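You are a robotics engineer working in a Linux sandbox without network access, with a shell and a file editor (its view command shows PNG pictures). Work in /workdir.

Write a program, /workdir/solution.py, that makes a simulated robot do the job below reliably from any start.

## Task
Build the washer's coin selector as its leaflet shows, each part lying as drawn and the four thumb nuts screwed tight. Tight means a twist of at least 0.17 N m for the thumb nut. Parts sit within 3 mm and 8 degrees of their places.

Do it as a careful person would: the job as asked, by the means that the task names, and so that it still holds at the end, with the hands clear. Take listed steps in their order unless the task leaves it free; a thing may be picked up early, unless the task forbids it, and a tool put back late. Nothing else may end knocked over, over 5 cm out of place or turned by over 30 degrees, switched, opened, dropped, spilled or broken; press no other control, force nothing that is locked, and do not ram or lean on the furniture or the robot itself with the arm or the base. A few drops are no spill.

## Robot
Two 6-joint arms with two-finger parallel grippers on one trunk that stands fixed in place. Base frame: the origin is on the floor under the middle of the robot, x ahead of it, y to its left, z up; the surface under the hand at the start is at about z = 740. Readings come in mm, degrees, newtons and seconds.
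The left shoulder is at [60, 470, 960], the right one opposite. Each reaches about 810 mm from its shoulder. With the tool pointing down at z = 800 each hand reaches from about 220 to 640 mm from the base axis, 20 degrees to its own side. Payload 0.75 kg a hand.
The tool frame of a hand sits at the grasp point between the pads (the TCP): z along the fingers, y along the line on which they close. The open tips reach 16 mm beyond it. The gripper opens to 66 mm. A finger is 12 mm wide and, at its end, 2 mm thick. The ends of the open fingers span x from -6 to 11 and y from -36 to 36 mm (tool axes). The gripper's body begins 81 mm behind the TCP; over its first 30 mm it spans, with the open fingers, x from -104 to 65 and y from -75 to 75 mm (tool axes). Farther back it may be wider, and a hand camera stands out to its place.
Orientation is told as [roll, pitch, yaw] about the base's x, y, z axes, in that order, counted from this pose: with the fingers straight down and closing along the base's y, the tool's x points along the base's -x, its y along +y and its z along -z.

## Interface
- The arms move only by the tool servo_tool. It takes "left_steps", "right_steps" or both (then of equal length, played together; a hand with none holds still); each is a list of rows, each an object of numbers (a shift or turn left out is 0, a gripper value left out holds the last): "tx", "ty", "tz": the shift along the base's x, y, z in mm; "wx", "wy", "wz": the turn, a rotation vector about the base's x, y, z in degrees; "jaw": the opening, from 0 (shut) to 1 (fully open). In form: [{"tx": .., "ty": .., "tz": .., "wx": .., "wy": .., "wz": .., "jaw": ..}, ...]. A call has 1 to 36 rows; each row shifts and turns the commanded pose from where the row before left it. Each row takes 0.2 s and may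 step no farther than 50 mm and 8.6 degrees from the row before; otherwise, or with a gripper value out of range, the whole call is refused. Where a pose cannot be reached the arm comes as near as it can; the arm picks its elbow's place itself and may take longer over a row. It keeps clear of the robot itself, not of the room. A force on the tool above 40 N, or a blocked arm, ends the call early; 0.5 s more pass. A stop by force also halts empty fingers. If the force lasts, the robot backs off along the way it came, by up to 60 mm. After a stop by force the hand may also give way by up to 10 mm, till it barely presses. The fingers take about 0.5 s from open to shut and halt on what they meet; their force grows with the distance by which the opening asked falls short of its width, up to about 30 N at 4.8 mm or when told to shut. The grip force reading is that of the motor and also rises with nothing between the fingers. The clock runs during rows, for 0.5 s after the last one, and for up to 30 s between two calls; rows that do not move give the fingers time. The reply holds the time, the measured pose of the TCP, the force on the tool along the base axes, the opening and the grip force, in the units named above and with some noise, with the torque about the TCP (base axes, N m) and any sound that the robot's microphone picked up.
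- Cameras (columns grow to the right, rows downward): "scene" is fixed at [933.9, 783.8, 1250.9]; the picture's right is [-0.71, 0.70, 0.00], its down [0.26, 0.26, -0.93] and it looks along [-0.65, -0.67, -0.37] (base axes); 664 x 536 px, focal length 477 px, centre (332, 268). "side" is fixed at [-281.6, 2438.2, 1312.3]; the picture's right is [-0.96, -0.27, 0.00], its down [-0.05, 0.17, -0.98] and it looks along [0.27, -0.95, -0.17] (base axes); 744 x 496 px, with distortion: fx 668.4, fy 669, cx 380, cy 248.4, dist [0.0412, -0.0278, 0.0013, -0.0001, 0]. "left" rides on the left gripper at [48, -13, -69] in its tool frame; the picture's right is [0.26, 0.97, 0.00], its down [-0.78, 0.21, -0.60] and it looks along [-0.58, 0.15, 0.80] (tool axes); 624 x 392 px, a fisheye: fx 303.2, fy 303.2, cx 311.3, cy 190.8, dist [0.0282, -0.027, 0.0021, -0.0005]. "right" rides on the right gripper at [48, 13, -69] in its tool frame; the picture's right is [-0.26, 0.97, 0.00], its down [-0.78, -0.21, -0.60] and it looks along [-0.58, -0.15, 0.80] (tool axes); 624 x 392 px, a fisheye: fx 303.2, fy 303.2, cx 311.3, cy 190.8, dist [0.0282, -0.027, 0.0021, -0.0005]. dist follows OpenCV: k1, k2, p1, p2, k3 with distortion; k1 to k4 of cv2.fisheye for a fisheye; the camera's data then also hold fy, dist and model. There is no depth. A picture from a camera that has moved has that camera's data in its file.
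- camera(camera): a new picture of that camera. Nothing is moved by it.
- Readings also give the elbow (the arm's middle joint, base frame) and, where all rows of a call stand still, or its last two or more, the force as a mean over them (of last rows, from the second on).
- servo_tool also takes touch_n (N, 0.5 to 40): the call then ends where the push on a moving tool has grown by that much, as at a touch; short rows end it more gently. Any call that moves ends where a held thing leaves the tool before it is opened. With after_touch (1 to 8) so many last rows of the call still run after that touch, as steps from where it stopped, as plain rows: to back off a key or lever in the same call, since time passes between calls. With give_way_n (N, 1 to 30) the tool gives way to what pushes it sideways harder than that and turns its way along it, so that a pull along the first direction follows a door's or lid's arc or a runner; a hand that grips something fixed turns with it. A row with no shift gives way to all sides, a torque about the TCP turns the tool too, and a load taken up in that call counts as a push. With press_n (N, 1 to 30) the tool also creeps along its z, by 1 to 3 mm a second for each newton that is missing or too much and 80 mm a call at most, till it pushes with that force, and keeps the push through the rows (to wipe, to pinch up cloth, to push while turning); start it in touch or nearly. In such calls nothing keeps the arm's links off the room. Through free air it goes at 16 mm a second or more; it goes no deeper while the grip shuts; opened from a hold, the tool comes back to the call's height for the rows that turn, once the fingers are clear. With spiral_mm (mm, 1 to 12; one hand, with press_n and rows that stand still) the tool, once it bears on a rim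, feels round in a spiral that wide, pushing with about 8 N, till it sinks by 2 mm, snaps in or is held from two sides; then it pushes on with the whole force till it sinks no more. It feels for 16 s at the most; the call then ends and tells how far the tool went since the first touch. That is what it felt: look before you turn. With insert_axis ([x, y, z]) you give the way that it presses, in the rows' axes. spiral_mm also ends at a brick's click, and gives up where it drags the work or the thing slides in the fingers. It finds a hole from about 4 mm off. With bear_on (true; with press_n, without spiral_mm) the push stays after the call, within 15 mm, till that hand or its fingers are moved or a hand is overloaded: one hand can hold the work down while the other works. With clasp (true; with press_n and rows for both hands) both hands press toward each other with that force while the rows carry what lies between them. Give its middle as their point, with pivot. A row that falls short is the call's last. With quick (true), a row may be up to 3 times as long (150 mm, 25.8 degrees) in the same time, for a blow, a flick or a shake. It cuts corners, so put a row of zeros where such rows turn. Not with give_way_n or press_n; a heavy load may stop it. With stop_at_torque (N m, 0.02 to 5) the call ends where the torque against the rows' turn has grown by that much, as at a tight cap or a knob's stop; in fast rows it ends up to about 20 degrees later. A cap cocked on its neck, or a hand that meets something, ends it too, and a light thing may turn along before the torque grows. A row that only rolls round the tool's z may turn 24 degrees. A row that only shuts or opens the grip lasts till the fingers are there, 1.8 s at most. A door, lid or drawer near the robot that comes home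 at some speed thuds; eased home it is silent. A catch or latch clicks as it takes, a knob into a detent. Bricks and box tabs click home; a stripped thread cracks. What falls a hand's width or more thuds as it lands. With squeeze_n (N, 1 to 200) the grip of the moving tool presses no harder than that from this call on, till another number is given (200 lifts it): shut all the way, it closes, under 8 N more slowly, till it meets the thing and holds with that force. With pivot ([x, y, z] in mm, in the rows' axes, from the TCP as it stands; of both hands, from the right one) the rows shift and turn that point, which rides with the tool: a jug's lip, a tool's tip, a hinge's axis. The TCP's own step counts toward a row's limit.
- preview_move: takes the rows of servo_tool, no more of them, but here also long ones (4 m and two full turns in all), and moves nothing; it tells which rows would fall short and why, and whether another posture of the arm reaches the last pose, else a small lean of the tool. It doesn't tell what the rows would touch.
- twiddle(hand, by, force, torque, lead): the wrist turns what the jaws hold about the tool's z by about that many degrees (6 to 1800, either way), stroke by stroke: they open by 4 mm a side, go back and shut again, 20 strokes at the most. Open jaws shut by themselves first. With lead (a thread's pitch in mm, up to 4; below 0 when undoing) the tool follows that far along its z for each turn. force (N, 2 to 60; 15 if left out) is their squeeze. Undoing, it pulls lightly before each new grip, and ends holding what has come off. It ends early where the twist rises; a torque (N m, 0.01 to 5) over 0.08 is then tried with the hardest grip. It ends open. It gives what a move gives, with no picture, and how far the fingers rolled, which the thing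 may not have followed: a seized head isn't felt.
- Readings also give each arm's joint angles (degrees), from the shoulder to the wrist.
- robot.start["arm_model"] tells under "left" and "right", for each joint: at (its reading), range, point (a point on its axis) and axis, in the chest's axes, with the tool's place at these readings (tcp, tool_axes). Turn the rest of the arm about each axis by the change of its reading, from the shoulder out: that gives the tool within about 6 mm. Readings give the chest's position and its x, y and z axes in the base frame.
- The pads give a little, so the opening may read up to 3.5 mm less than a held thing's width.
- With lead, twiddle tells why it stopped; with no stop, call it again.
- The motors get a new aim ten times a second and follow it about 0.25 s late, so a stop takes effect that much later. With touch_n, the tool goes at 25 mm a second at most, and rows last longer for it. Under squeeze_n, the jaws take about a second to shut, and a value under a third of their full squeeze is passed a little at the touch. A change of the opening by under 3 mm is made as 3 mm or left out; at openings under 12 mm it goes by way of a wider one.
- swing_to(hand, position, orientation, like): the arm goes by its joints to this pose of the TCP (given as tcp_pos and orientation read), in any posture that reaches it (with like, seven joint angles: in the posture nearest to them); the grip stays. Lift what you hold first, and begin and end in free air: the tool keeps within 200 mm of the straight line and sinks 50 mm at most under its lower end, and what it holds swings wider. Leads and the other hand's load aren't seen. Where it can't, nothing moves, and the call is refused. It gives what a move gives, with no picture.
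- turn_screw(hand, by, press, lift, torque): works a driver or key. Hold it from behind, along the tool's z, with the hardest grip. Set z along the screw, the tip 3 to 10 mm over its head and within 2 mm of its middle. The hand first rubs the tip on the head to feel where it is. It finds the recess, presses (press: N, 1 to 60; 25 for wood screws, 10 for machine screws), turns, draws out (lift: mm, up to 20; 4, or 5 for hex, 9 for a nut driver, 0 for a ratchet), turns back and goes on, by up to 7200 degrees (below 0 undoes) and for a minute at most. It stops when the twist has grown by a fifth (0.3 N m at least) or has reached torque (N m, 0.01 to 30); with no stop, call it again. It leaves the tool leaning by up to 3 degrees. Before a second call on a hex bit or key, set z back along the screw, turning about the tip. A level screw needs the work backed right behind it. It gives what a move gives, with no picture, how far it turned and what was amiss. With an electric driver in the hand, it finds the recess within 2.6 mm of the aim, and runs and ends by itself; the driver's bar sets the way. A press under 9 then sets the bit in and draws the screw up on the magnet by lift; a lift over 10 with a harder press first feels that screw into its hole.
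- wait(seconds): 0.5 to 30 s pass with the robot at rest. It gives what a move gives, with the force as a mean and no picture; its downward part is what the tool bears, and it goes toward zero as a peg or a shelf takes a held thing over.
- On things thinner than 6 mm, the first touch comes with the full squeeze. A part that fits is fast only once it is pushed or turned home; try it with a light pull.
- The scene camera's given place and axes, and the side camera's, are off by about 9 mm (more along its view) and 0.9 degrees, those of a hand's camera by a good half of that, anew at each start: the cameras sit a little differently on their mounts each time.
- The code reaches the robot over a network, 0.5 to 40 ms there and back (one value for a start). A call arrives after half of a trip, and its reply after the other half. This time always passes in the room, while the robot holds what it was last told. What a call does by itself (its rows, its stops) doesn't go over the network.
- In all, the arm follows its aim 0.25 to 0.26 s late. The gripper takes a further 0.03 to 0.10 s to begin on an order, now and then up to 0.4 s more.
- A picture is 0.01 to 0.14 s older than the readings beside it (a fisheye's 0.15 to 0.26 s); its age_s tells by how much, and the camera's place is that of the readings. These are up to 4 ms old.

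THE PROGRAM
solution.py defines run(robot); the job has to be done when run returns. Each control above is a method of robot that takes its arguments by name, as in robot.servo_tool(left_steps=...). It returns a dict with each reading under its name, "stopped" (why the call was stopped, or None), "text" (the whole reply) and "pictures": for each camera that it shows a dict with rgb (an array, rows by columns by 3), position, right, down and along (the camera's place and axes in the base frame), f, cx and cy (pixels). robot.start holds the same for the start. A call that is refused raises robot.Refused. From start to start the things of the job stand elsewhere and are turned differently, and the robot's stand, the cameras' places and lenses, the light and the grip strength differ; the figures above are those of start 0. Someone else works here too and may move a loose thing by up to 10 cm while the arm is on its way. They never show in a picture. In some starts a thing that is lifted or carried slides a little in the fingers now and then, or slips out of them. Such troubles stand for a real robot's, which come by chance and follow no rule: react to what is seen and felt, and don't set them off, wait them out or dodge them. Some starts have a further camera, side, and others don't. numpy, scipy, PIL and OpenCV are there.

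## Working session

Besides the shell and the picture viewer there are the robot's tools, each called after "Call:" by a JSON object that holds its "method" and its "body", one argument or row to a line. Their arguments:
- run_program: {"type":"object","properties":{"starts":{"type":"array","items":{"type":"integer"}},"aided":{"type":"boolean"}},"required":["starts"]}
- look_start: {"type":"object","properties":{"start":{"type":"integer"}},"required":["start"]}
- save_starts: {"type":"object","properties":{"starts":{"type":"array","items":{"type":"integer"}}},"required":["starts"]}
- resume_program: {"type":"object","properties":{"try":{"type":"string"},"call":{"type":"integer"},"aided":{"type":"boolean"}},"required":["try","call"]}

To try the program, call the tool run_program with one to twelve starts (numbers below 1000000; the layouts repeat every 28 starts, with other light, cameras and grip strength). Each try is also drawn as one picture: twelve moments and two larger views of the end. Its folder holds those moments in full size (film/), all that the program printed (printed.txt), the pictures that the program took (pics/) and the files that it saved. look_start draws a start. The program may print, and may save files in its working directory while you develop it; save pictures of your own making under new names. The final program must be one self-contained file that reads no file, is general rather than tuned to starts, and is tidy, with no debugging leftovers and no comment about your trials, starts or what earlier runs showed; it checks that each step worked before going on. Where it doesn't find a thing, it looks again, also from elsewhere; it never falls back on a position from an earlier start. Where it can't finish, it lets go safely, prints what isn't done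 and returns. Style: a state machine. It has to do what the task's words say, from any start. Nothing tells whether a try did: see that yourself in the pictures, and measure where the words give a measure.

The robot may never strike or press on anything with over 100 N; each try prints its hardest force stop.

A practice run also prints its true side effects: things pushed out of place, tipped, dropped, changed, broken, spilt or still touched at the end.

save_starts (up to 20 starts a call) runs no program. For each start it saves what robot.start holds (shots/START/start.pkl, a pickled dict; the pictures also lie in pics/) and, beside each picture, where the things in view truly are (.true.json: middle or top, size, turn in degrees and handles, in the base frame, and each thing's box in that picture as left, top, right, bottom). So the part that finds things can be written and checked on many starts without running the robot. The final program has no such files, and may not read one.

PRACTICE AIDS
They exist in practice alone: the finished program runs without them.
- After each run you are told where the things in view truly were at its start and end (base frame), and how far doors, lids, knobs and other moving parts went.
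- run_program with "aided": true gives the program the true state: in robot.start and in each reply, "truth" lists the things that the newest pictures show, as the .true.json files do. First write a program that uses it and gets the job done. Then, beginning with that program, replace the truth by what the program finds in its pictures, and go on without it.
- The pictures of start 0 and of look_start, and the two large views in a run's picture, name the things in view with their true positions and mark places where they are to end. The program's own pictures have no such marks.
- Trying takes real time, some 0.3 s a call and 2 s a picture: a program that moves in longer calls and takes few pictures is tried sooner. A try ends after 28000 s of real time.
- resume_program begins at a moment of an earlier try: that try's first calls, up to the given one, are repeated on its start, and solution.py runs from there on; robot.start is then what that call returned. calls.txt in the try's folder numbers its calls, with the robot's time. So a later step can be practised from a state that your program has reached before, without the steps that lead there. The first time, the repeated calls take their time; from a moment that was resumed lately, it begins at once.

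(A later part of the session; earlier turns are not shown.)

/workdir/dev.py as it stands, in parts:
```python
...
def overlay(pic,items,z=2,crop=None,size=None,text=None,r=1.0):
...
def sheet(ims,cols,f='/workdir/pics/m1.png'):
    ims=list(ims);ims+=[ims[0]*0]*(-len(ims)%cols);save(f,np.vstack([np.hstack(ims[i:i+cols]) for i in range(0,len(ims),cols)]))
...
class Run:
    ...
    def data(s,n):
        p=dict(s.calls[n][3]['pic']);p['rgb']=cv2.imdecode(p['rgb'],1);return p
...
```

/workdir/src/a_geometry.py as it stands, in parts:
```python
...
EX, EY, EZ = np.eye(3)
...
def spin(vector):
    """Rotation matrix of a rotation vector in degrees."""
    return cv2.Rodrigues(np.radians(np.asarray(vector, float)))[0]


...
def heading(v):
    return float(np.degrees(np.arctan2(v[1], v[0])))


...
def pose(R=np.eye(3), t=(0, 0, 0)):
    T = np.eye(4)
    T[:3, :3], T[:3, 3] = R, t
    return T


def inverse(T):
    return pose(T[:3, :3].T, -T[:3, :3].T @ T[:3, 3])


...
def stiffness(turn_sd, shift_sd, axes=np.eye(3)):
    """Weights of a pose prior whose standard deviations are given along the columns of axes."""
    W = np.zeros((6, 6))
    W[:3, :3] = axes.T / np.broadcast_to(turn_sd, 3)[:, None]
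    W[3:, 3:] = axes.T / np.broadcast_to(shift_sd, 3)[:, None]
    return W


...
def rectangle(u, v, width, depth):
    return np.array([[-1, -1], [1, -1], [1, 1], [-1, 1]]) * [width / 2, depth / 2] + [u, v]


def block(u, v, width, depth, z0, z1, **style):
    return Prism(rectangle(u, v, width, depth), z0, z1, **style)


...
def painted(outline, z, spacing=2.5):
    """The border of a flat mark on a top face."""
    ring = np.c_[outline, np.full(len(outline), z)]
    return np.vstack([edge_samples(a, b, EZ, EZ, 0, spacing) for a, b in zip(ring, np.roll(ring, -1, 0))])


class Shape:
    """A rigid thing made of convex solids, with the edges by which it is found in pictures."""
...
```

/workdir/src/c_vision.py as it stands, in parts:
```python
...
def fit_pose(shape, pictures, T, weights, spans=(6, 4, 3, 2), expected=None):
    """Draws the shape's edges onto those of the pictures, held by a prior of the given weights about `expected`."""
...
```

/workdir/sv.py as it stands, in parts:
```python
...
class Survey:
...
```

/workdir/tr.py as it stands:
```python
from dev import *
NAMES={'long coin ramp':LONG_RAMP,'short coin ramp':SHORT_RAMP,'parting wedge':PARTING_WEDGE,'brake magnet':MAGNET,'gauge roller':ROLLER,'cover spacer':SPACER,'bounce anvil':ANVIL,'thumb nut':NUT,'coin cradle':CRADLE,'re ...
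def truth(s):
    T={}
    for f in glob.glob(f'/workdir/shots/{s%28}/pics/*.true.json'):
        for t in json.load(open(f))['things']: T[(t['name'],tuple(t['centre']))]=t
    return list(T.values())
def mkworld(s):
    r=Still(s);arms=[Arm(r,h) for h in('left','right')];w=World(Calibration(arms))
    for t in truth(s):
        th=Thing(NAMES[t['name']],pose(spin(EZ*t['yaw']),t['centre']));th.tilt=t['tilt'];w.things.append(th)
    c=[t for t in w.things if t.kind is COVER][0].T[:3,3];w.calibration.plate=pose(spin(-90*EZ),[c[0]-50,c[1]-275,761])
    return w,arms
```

View /workdir/pics/m2.png

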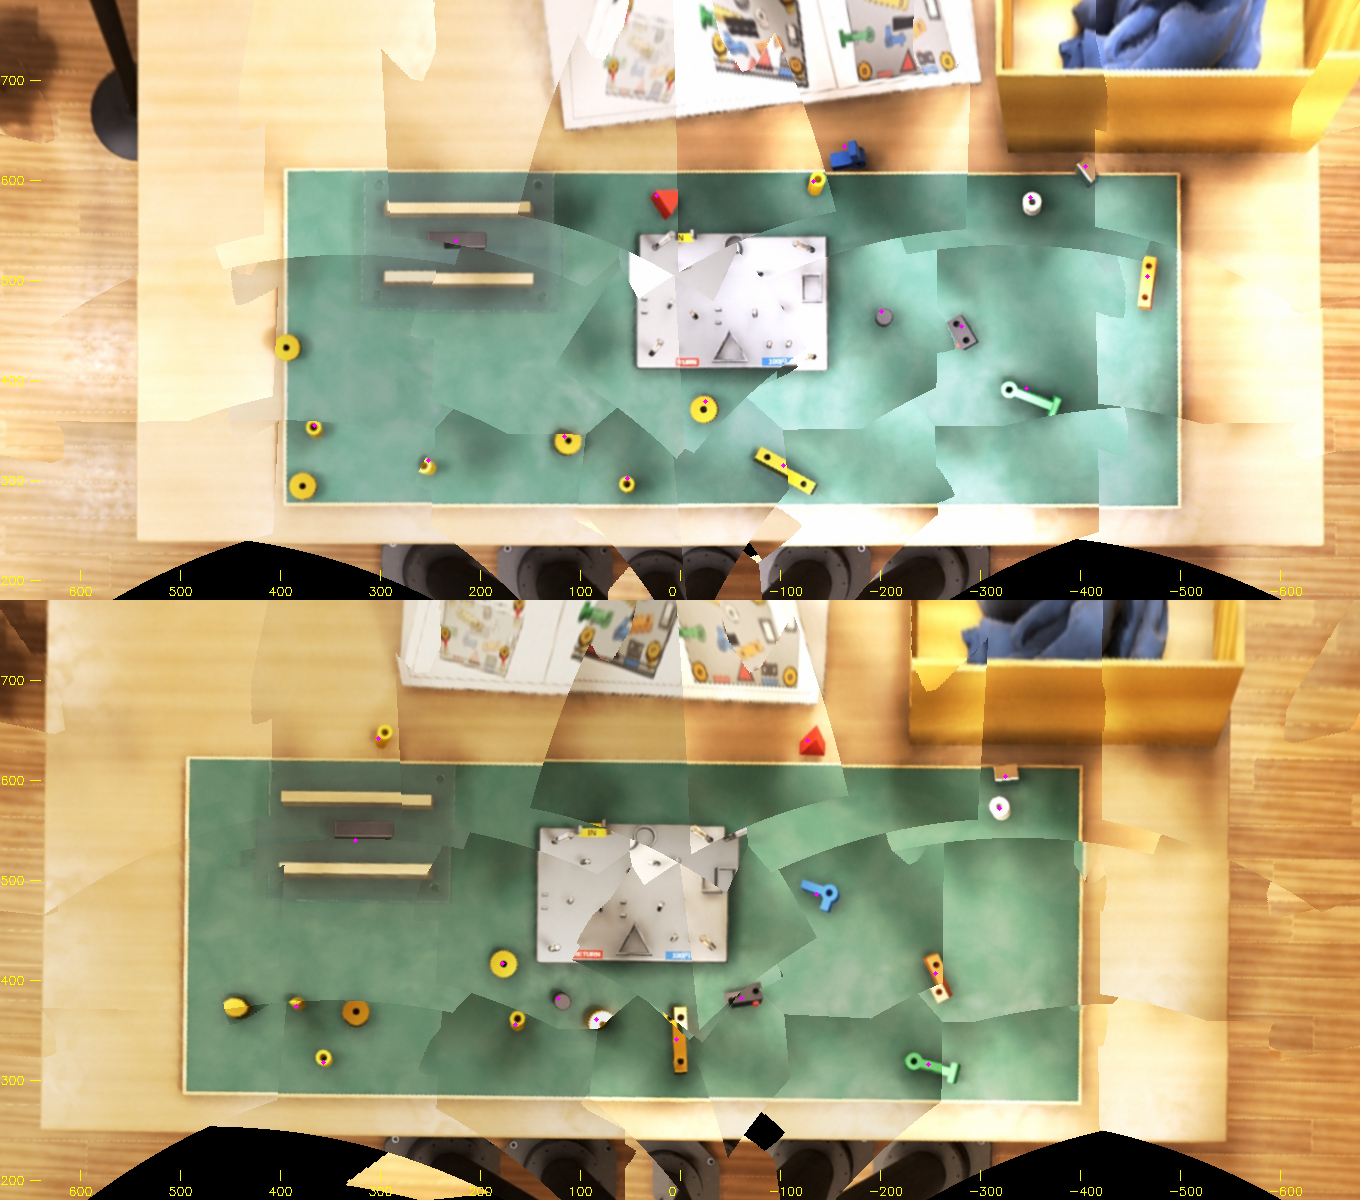

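View /workdir/pics/m3.png

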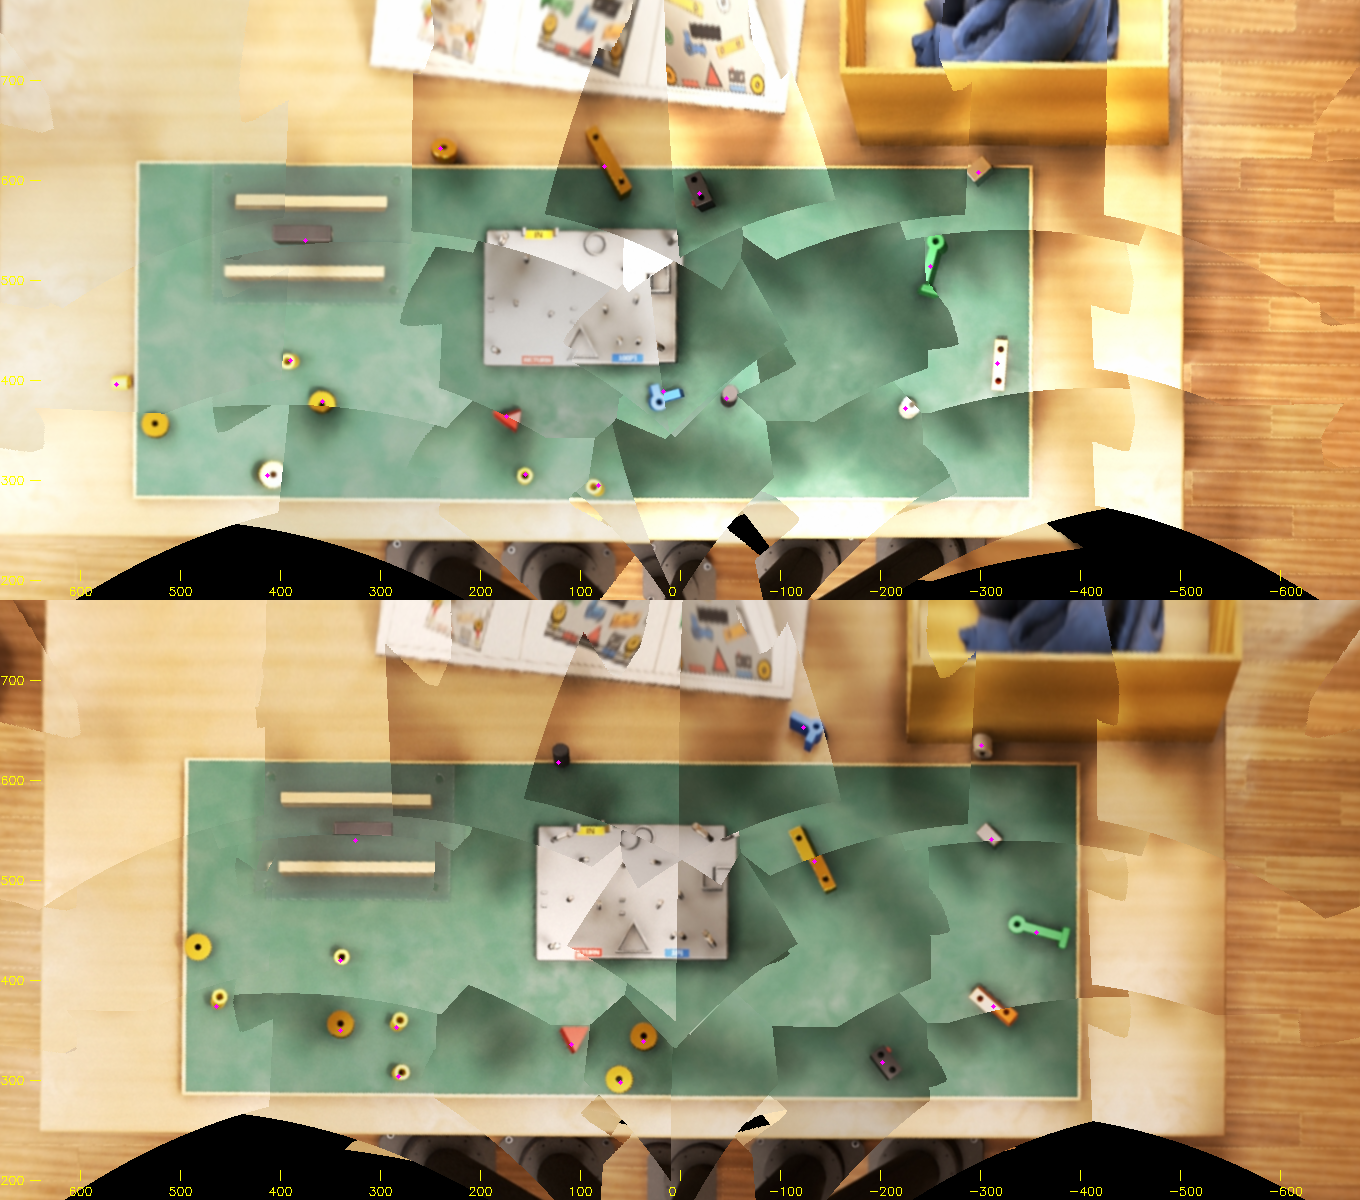

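View /workdir/pics/m1.png

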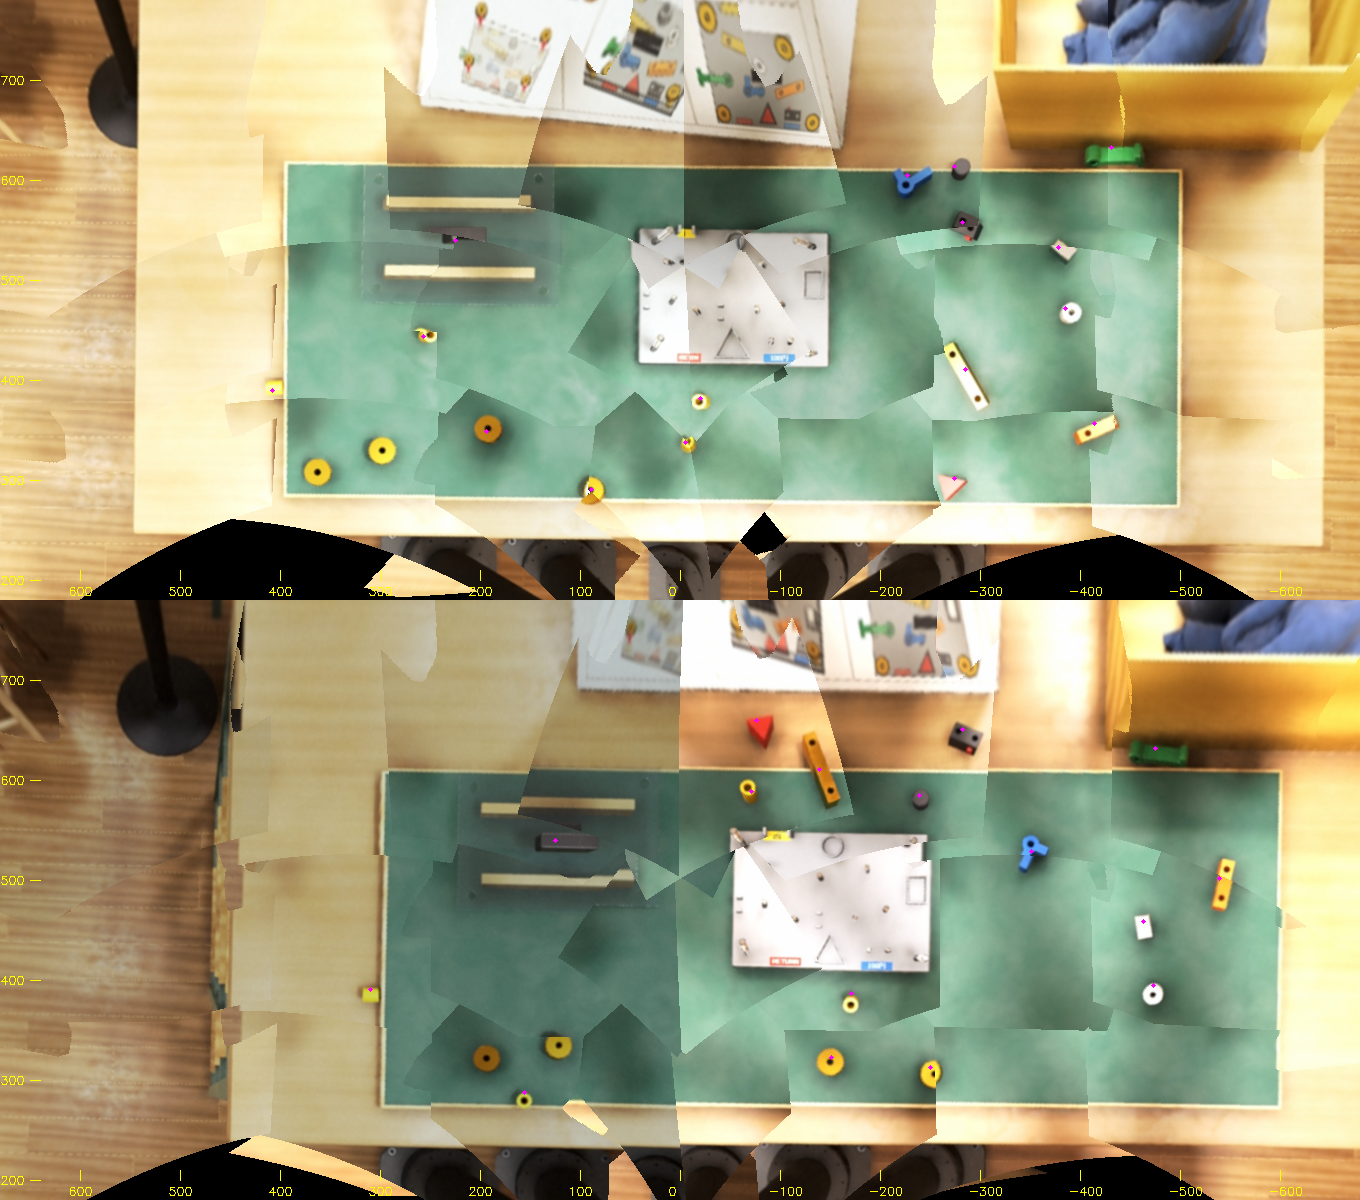

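```bash
cd /workdir
cat > t10.py <<'EOF'
from sv import *
s=Survey(22);P=s.world.plate
ims=[]
for p in s.pics[-8:]:
    print(p.arm.side,p.eye,p.data['call'])
right=[p for p in s.pics if p.arm.side=='right']
for p in (right[-1],right[-2],right[6],right[-3]):
    sh=Shape([block(427,155+100,305,200,-21,-21+90)])
    ims.append(overlay(p,[(sh,P)],z=1,r=.5))
sheet(ims,2)
EOF
python3 t10.py
```

```text
right [ 474.48 -110.71  949.85] 47
right [ 492.26 -231.52  971.84] 49
right [ 481.66 -363.91  971.64] 51
right [ 478.99 -492.82  972.5 ] 53
left [468.6  103.93 960.73] 66
left [488.72 218.6  983.7 ] 68
left [480.61 349.92 983.67] 70
left [484.2  478.37 983.88] 72
```

View /workdir/pics/m1.png

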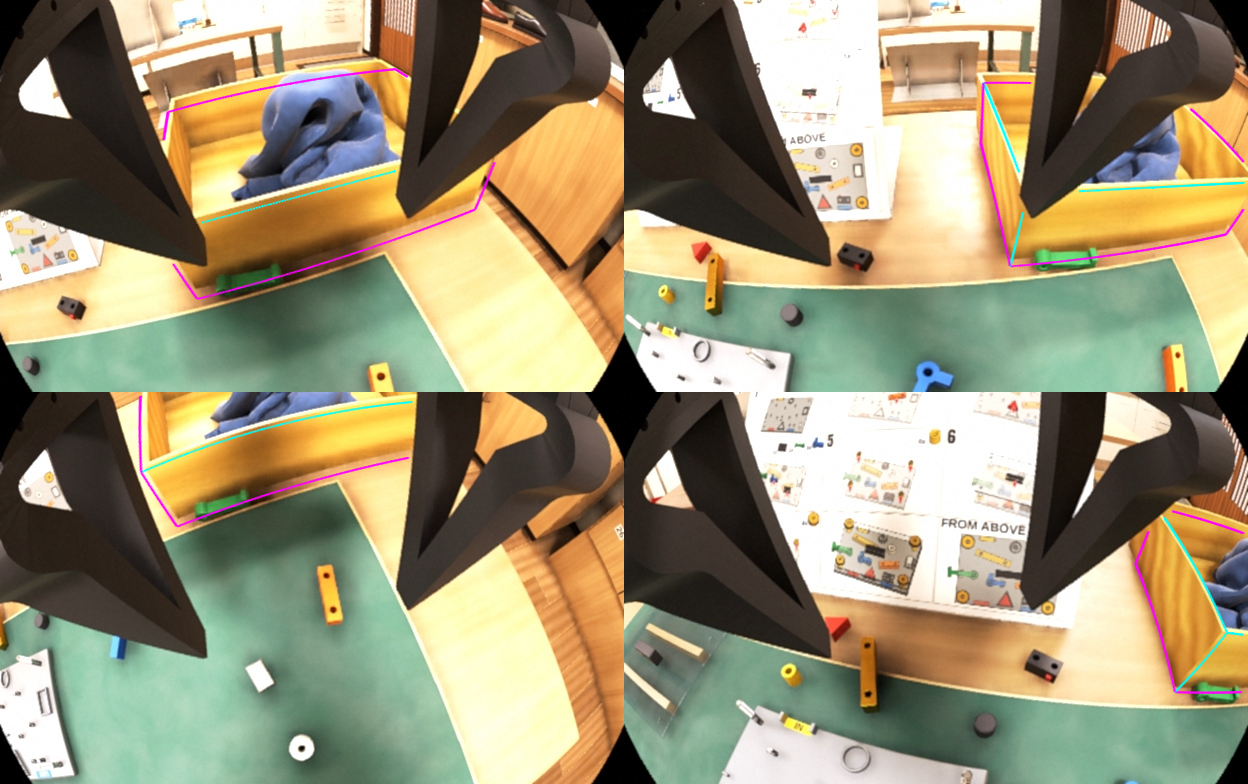

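```bash
cd /workdir && cat > t10.py <<'EOF'
from sv import *
for n in (22,0,9,18):
    s=Survey(n);P=s.world.plate
    right=[p for p in s.pics if p.arm.side=='right'];left=[p for p in s.pics if p.arm.side=='left']
    pics=[right[-1],right[-2],right[6],right[5],right[-3]]
    res=[]
    for h in(84,88,92,96,100):
      for w in (296,304):
        sh=Shape([block(0,0,w,200,0,h,spacing=6)]);T=P@pose(t=(427,163+100,-21))
        f=fit_pose(sh,pics,T,stiffness([.1,.1,1],[5,5,1]),(12,8,6,4,3,2));res.append((round(f.score,2),h,w,(inverse(P)@f.T)[:3,3].round(1),round(heading((inverse(P)@f.T)[:,0]),1)))
    print(n,'basket',sorted(res,key=lambda r:-r[0])[:3])
    res=[]
    for w,d in((898,336),(900,340),(896,336),(894,334),(890,330)):
        sh=Shape([],[painted(rectangle(0,0,w,d),0,8)]);T=P@pose(t=(0,-35,-10))
        f=fit_pose(sh,s.pics,T,stiffness([.1,.1,1],[5,5,1]),(12,8,6,4,3,2));res.append((round(f.score,2),w,d,(inverse(P)@f.T)[:3,3].round(1),round(heading((inverse(P)@f.T)[:,0]),1)))
    print(n,'mat',sorted(res,key=lambda r:-r[0])[:3])
    res=[]
    for h in(6,8,10,12):
      for l in(146,150):
        sh=Shape([block(0,v,l,10,0,h,spacing=4) for v in(-35,35)]);T=P@pose(t=(-275,55,-10))
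        f=fit_pose(sh,left,T,stiffness([.1,.1,1],[5,5,1]),(12,8,6,4,3,2));res.append((round(f.score,2),h,l,(inverse(P)@f.T)[:3,3].round(1),round(heading((inverse(P)@f.T)[:,0]),1)))
    print(n,'battens',sorted(res,key=lambda r:-r[0])[:3], [t for t in s.truth if 'cover' in t['name'] and 'sel' in t['name']][0]['centre'],P[:3,3])
EOF
python3 t10.py; python3 - <<'EOF'
import sys; sys.path.insert(0,'/workdir')
from tr import *
for s in range(28):
    T=truth(s);c=[t for t in T if t['name']=='selector cover'][0]['centre'];px,py=c[0]-55,c[1]-275
    out=[]
    for t in T:
        u,v=-(t['centre'][1]-py),t['centre'][0]-px
        if abs(u)>437 or v>122 or v<-192 or t['tilt']>3: out.append(f"{NAMES[t['name']].name}({u:.0f},{v:.0f},z{t['centre'][2]:.0f},T{t['tilt']:.0f})")
    print(s,(px,py),' '.join(out))
EOF
```

```text
22 basket [(0.42, 96, 296, array([422.8, 265.7, -20.5]), 0.3), (0.41, 84, 304, array([430.1, 264.1, -18.4]), -0.5), (0.41, 88, 296, array([424.9, 264.3, -18.3]), -0.0)]
22 mat [(0.49, 900, 340, array([  4.6, -36.8, -12.3]), 0.8), (0.49, 896, 336, array([  3.6, -36.8, -11.2]), 0.9), (0.48, 898, 336, array([  4.1, -36.5, -11.5]), 1.0)]
22 battens [(0.41, 6, 146, array([-271.3,   49.2,   -8.5]), -0.2), (0.4, 6, 150, array([-272.7,   49.3,   -8.6]), -0.3), (0.3, 12, 146, array([-274.1,   50.2,   -5.9]), -0.2)] [540.0, 125.0, 776.0] [ 479.33 -150.03  760.53]
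0 basket [(0.53, 88, 304, array([427.3, 259.7, -19.3]), -0.2), (0.5, 96, 304, array([428.2, 260.1, -20. ]), -0.4), (0.49, 84, 296, array([427.6, 257.8, -16.9]), -0.1)]
0 mat [(0.69, 890, 330, array([  1. , -34.9,  -9.6]), 0.1), (0.68, 894, 334, array([ -0.2, -34.2, -12.1]), 0.2), (0.66, 896, 336, array([  1. , -34.3, -12.9]), 0.2)]
0 battens [(0.72, 12, 150, array([-275.1,   54.7,   -7.6]), 0.0), (0.71, 12, 146, array([-276.1,   54.6,   -7.4]), 0.0), (0.6, 10, 150, array([-275. ,   55. ,   -6.5]), -0.0)] [540.0, 225.0, 776.0] [484.32 -48.42 760.77]
9 basket [(0.47, 88, 304, array([429. , 259.3, -19.3]), -0.1), (0.44, 100, 304, array([425.3, 260.9, -21.2]), -0.1), (0.42, 84, 304, array([429.6, 259.6, -18.2]), 0.1)]
9 mat [(0.71, 890, 330, array([ -0.7, -35.9,  -9.8]), -0.1), (0.7, 894, 334, array([  0.8, -35. , -12. ]), 0.0), (0.68, 898, 336, array([ -0.6, -34.8, -13. ]), 0.1)]
9 battens [(0.65, 12, 150, array([-275.1,   55.1,   -8.8]), -0.0), (0.63, 12, 146, array([-275.4,   55.1,   -8.9]), 0.0), (0.58, 10, 150, array([-275.2,   55.3,   -7.5]), 0.1)] [540.0, 325.0, 776.0] [486.57  47.8  761.23]
18 basket [(0.46, 92, 296, array([428.5, 266.6, -22.1]), -0.4), (0.45, 88, 296, array([428.6, 263.7, -19.6]), 0.2), (0.43, 92, 304, array([428. , 264.9, -20.9]), -0.1)]
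18 mat [(0.48, 894, 334, array([ -3.2, -36.1, -11.6]), -0.7), (0.46, 898, 336, array([ -2.5, -35.6, -12.6]), -0.6), (0.46, 896, 336, array([ -2.6, -35.6, -12.4]), -0.6)]
18 battens [(0.35, 12, 150, array([-275.4,   57.7,   -7.8]), -0.5), (0.34, 6, 146, array([-275.8,   61.3,  -10.6]), -0.1), (0.34, 6, 150, array([-275.3,   61.3,  -10.5]), -0.2)] [590.0, 325.0, 776.0] [534.53  50.17 761.61]
0 (485.0, -50.0) long ramp(158,137,z757,T18)
1 (485.0, -50.0) anvil(355,129,z758,T0) cradle(114,149,z751,T90)
2 (485.0, 50.0) wedge(177,155,z746,T90) spacer(-252,157,z748,T0)
3 (485.0, -50.0) short ramp(460,25,z746,T90) cradle(109,147,z750,T34)
4 (485.0, 100.0) long ramp(24,129,z758,T0) anvil(398,123,z758,T0) spacer(-464,-89,z746,T90) nut(-140,147,z748,T20)
5 (485.0, 50.0) cradle(186,149,z747,T0) lever(378,128,z758,T0)
6 (535.0, 0.0) short ramp(445,57,z758,T0) spacer(-440,-147,z759,T0)
7 (485.0, 50.0) wedge(-91,151,z746,T90) nut(-256,190,z746,T0)
8 (485.0, 50.0) long ramp(-98,166,z747,T0) spacer(-462,-34,z746,T90)
9 (485.0, 50.0) magnet(-72,133,z758,T17) roller(351,150,z749,T90) cradle(173,168,z747,T0)
10 (485.0, -50.0) long ramp(90,159,z747,T0) spacer(-113,127,z759,T0) spacer(-124,170,z748,T0)
11 (485.0, 50.0) long ramp(227,128,z758,T0) magnet(211,157,z747,T0) cradle(-71,156,z751,T90)
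12 (485.0, 50.0) long ramp(-124,137,z756,T19) wedge(14,146,z752,T26)
13 (485.0, 50.0) cradle(224,158,z747,T0)
14 (485.0, -50.0) magnet(224,129,z758,T0) lever(381,148,z749,T90) spacer(-458,-95,z746,T90) nut(-139,-194,z757,T0)
15 (485.0, -50.0) long ramp(183,157,z753,T11)
16 (485.0, 50.0) long ramp(-31,127,z758,T0) wedge(175,153,z747,T0)
17 (485.0, 50.0) magnet(22,148,z747,T0) switch(219,157,z749,T90) spacer(-91,-199,z759,T0) spacer(-463,-59,z746,T90)
18 (535.0, 50.0) 
19 (485.0, -100.0) cradle(200,164,z747,T0) spacer(-255,-196,z759,T0)
20 (485.0, -100.0) spacer(-388,-198,z759,T0) nut(-178,159,z746,T0) nut(-11,154,z746,T0)
21 (485.0, -50.0) long ramp(73,141,z755,T19) magnet(134,148,z747,T0) lever(452,2,z757,T31)
22 (485.0, -150.0) long ramp(-11,126,z758,T0) wedge(-74,175,z747,T0) lever(325,147,z749,T90) switch(132,166,z747,T0) spacer(-306,-197,z759,T0) spacer(-460,-94,z746,T90)
23 (435.0, 0.0) wedge(43,146,z747,T0) magnet(-77,175,z747,T0) lever(443,0,z758,T0)
24 (485.0, -50.0) magnet(127,155,z747,T0) roller(368,126,z758,T0) anvil(448,19,z758,T17) switch(186,180,z747,T0)
25 (485.0, 0.0) nut(-96,126,z757,T0)
26 (485.0, 50.0) magnet(183,182,z747,T0) spacer(13,148,z748,T0) nut(-20,-195,z757,T0)
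27 (435.0, 0.0) wedge(231,167,z747,T0) spacer(-314,145,z748,T0)
```

```bash
cd /workdir && cat > t10.py <<'EOF'
from sv import *
ims=[]
for n in (0,1):
    s=Survey(n);P=s.world.plate
    for p in (s.pics[-8],s.pics[-7],s.pics[-4]):
        ims.append(overlay(p,[],z=1))
sheet(ims,3)
EOF
python3 t10.py; python3 - <<'EOF'
import cv2
a=cv2.imread('/workdir/start0/pics/000_scene.png');b=cv2.imread('/workdir/start0/pics/000_side.png')
b=cv2.resize(b[150:350,250:550],(804,536),interpolation=cv2.INTER_CUBIC)
import numpy as np
cv2.imwrite('/workdir/pics/m2.png',np.hstack([a,b]))
EOF
```

```text
(no output)
```

View /workdir/pics/m1.png

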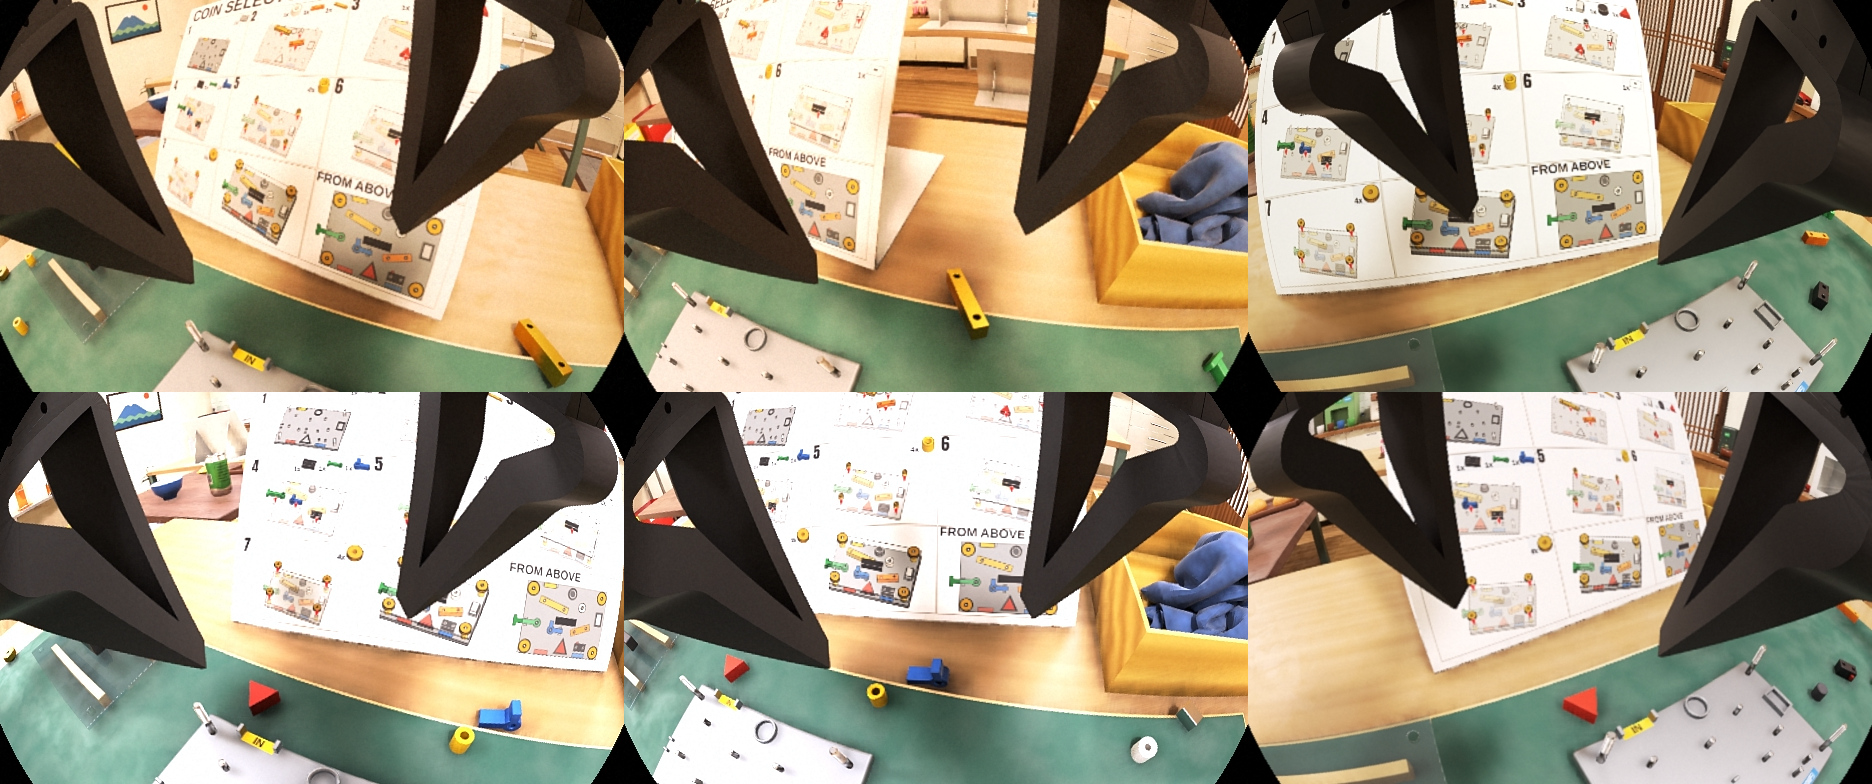

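View /workdir/pics/m2.png

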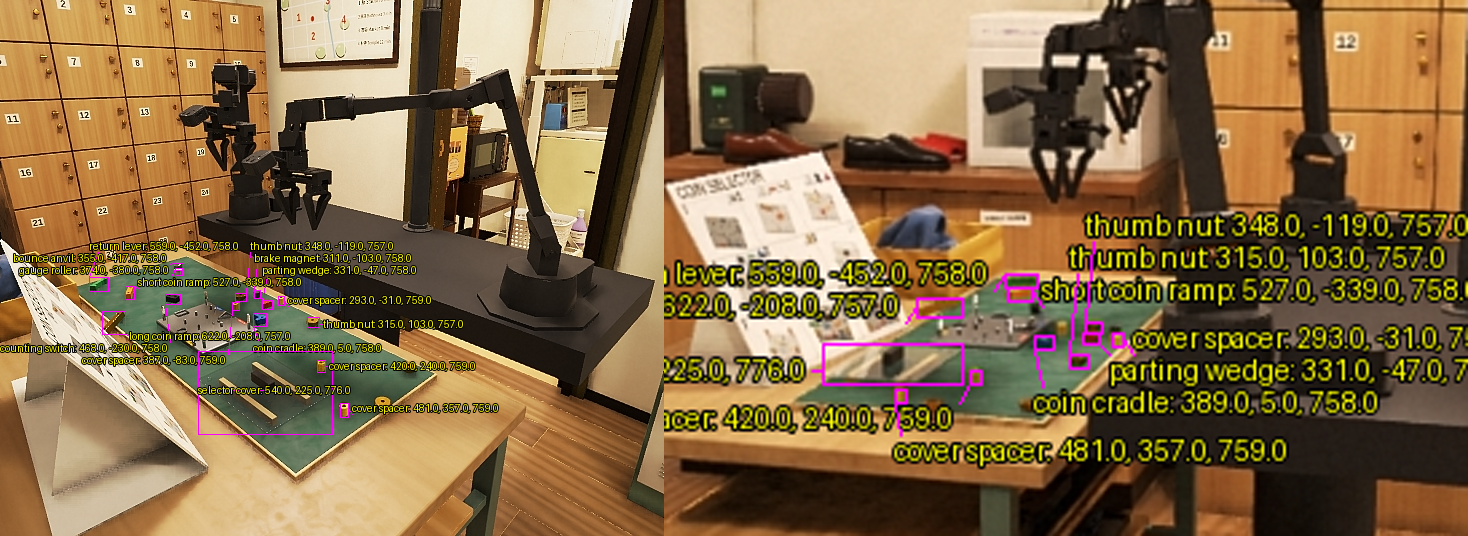

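```bash
cd /workdir && cat > t10.py <<'EOF'
from sv import *
for n,(u,v,yaw) in ((0,(-135,172,-6)),(1,(38,192,6)),(22,(-45,210,0)),(2,(-18,205,-2))):
    s=Survey(n);P=s.world.plate;pics=[s.pics[i] for i in(-8,-7,-4,-3)]
    res=[]
    for lean in(45,50,55,60,65):
      for L in(300,340,380,420):
        sh=Shape([],[painted(rectangle(0,L/2,420,L),0,8)]);T=P@pose(spin(EZ*yaw)@spin(EX*lean),(u,v,-20))
        f=fit_pose(sh,pics,T,stiffness([.1,.1,3],[10,10,1]),(16,12,8,6,4,3,2));res.append((round(f.score,2),lean,L,(inverse(P)@f.T)[:3,3].round(1),round(heading((inverse(P)@f.T)[:,0]),1)))
    print(n,*sorted(res,key=lambda r:-r[0])[:4])
EOF
python3 t10.py
```

```text
0 (0.73, 60, 300, array([-138.1,  180. ,  -16.4]), -6.8) (0.73, 60, 340, array([-138.1,  180. ,  -16.4]), -6.8) (0.73, 60, 380, array([-138.1,  180. ,  -16.4]), -6.8) (0.73, 60, 420, array([-138.1,  180. ,  -16.4]), -6.8)
1 (0.63, 60, 300, array([ 39.2, 203.4, -16.6]), 6.5) (0.63, 60, 340, array([ 39.2, 203.4, -16.6]), 6.5) (0.63, 60, 380, array([ 39.2, 203.4, -16.6]), 6.5) (0.63, 60, 420, array([ 39.2, 203.4, -16.6]), 6.5)
22 (0.57, 60, 300, array([-47.3, 217.1, -17.1]), 0.2) (0.55, 60, 340, array([-47.1, 217.5, -17.6]), 0.2) (0.55, 60, 380, array([-47.1, 217.5, -17.6]), 0.2) (0.55, 60, 420, array([-47.1, 217.5, -17.6]), 0.2)
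2 (0.5, 60, 300, array([-24.5, 204.2, -13.9]), -2.3) (0.49, 60, 340, array([-24.5, 204.1, -13.9]), -2.3) (0.49, 60, 380, array([-24.5, 204.1, -13.9]), -2.3) (0.49, 60, 420, array([-24.5, 204.1, -13.9]), -2.3)
```

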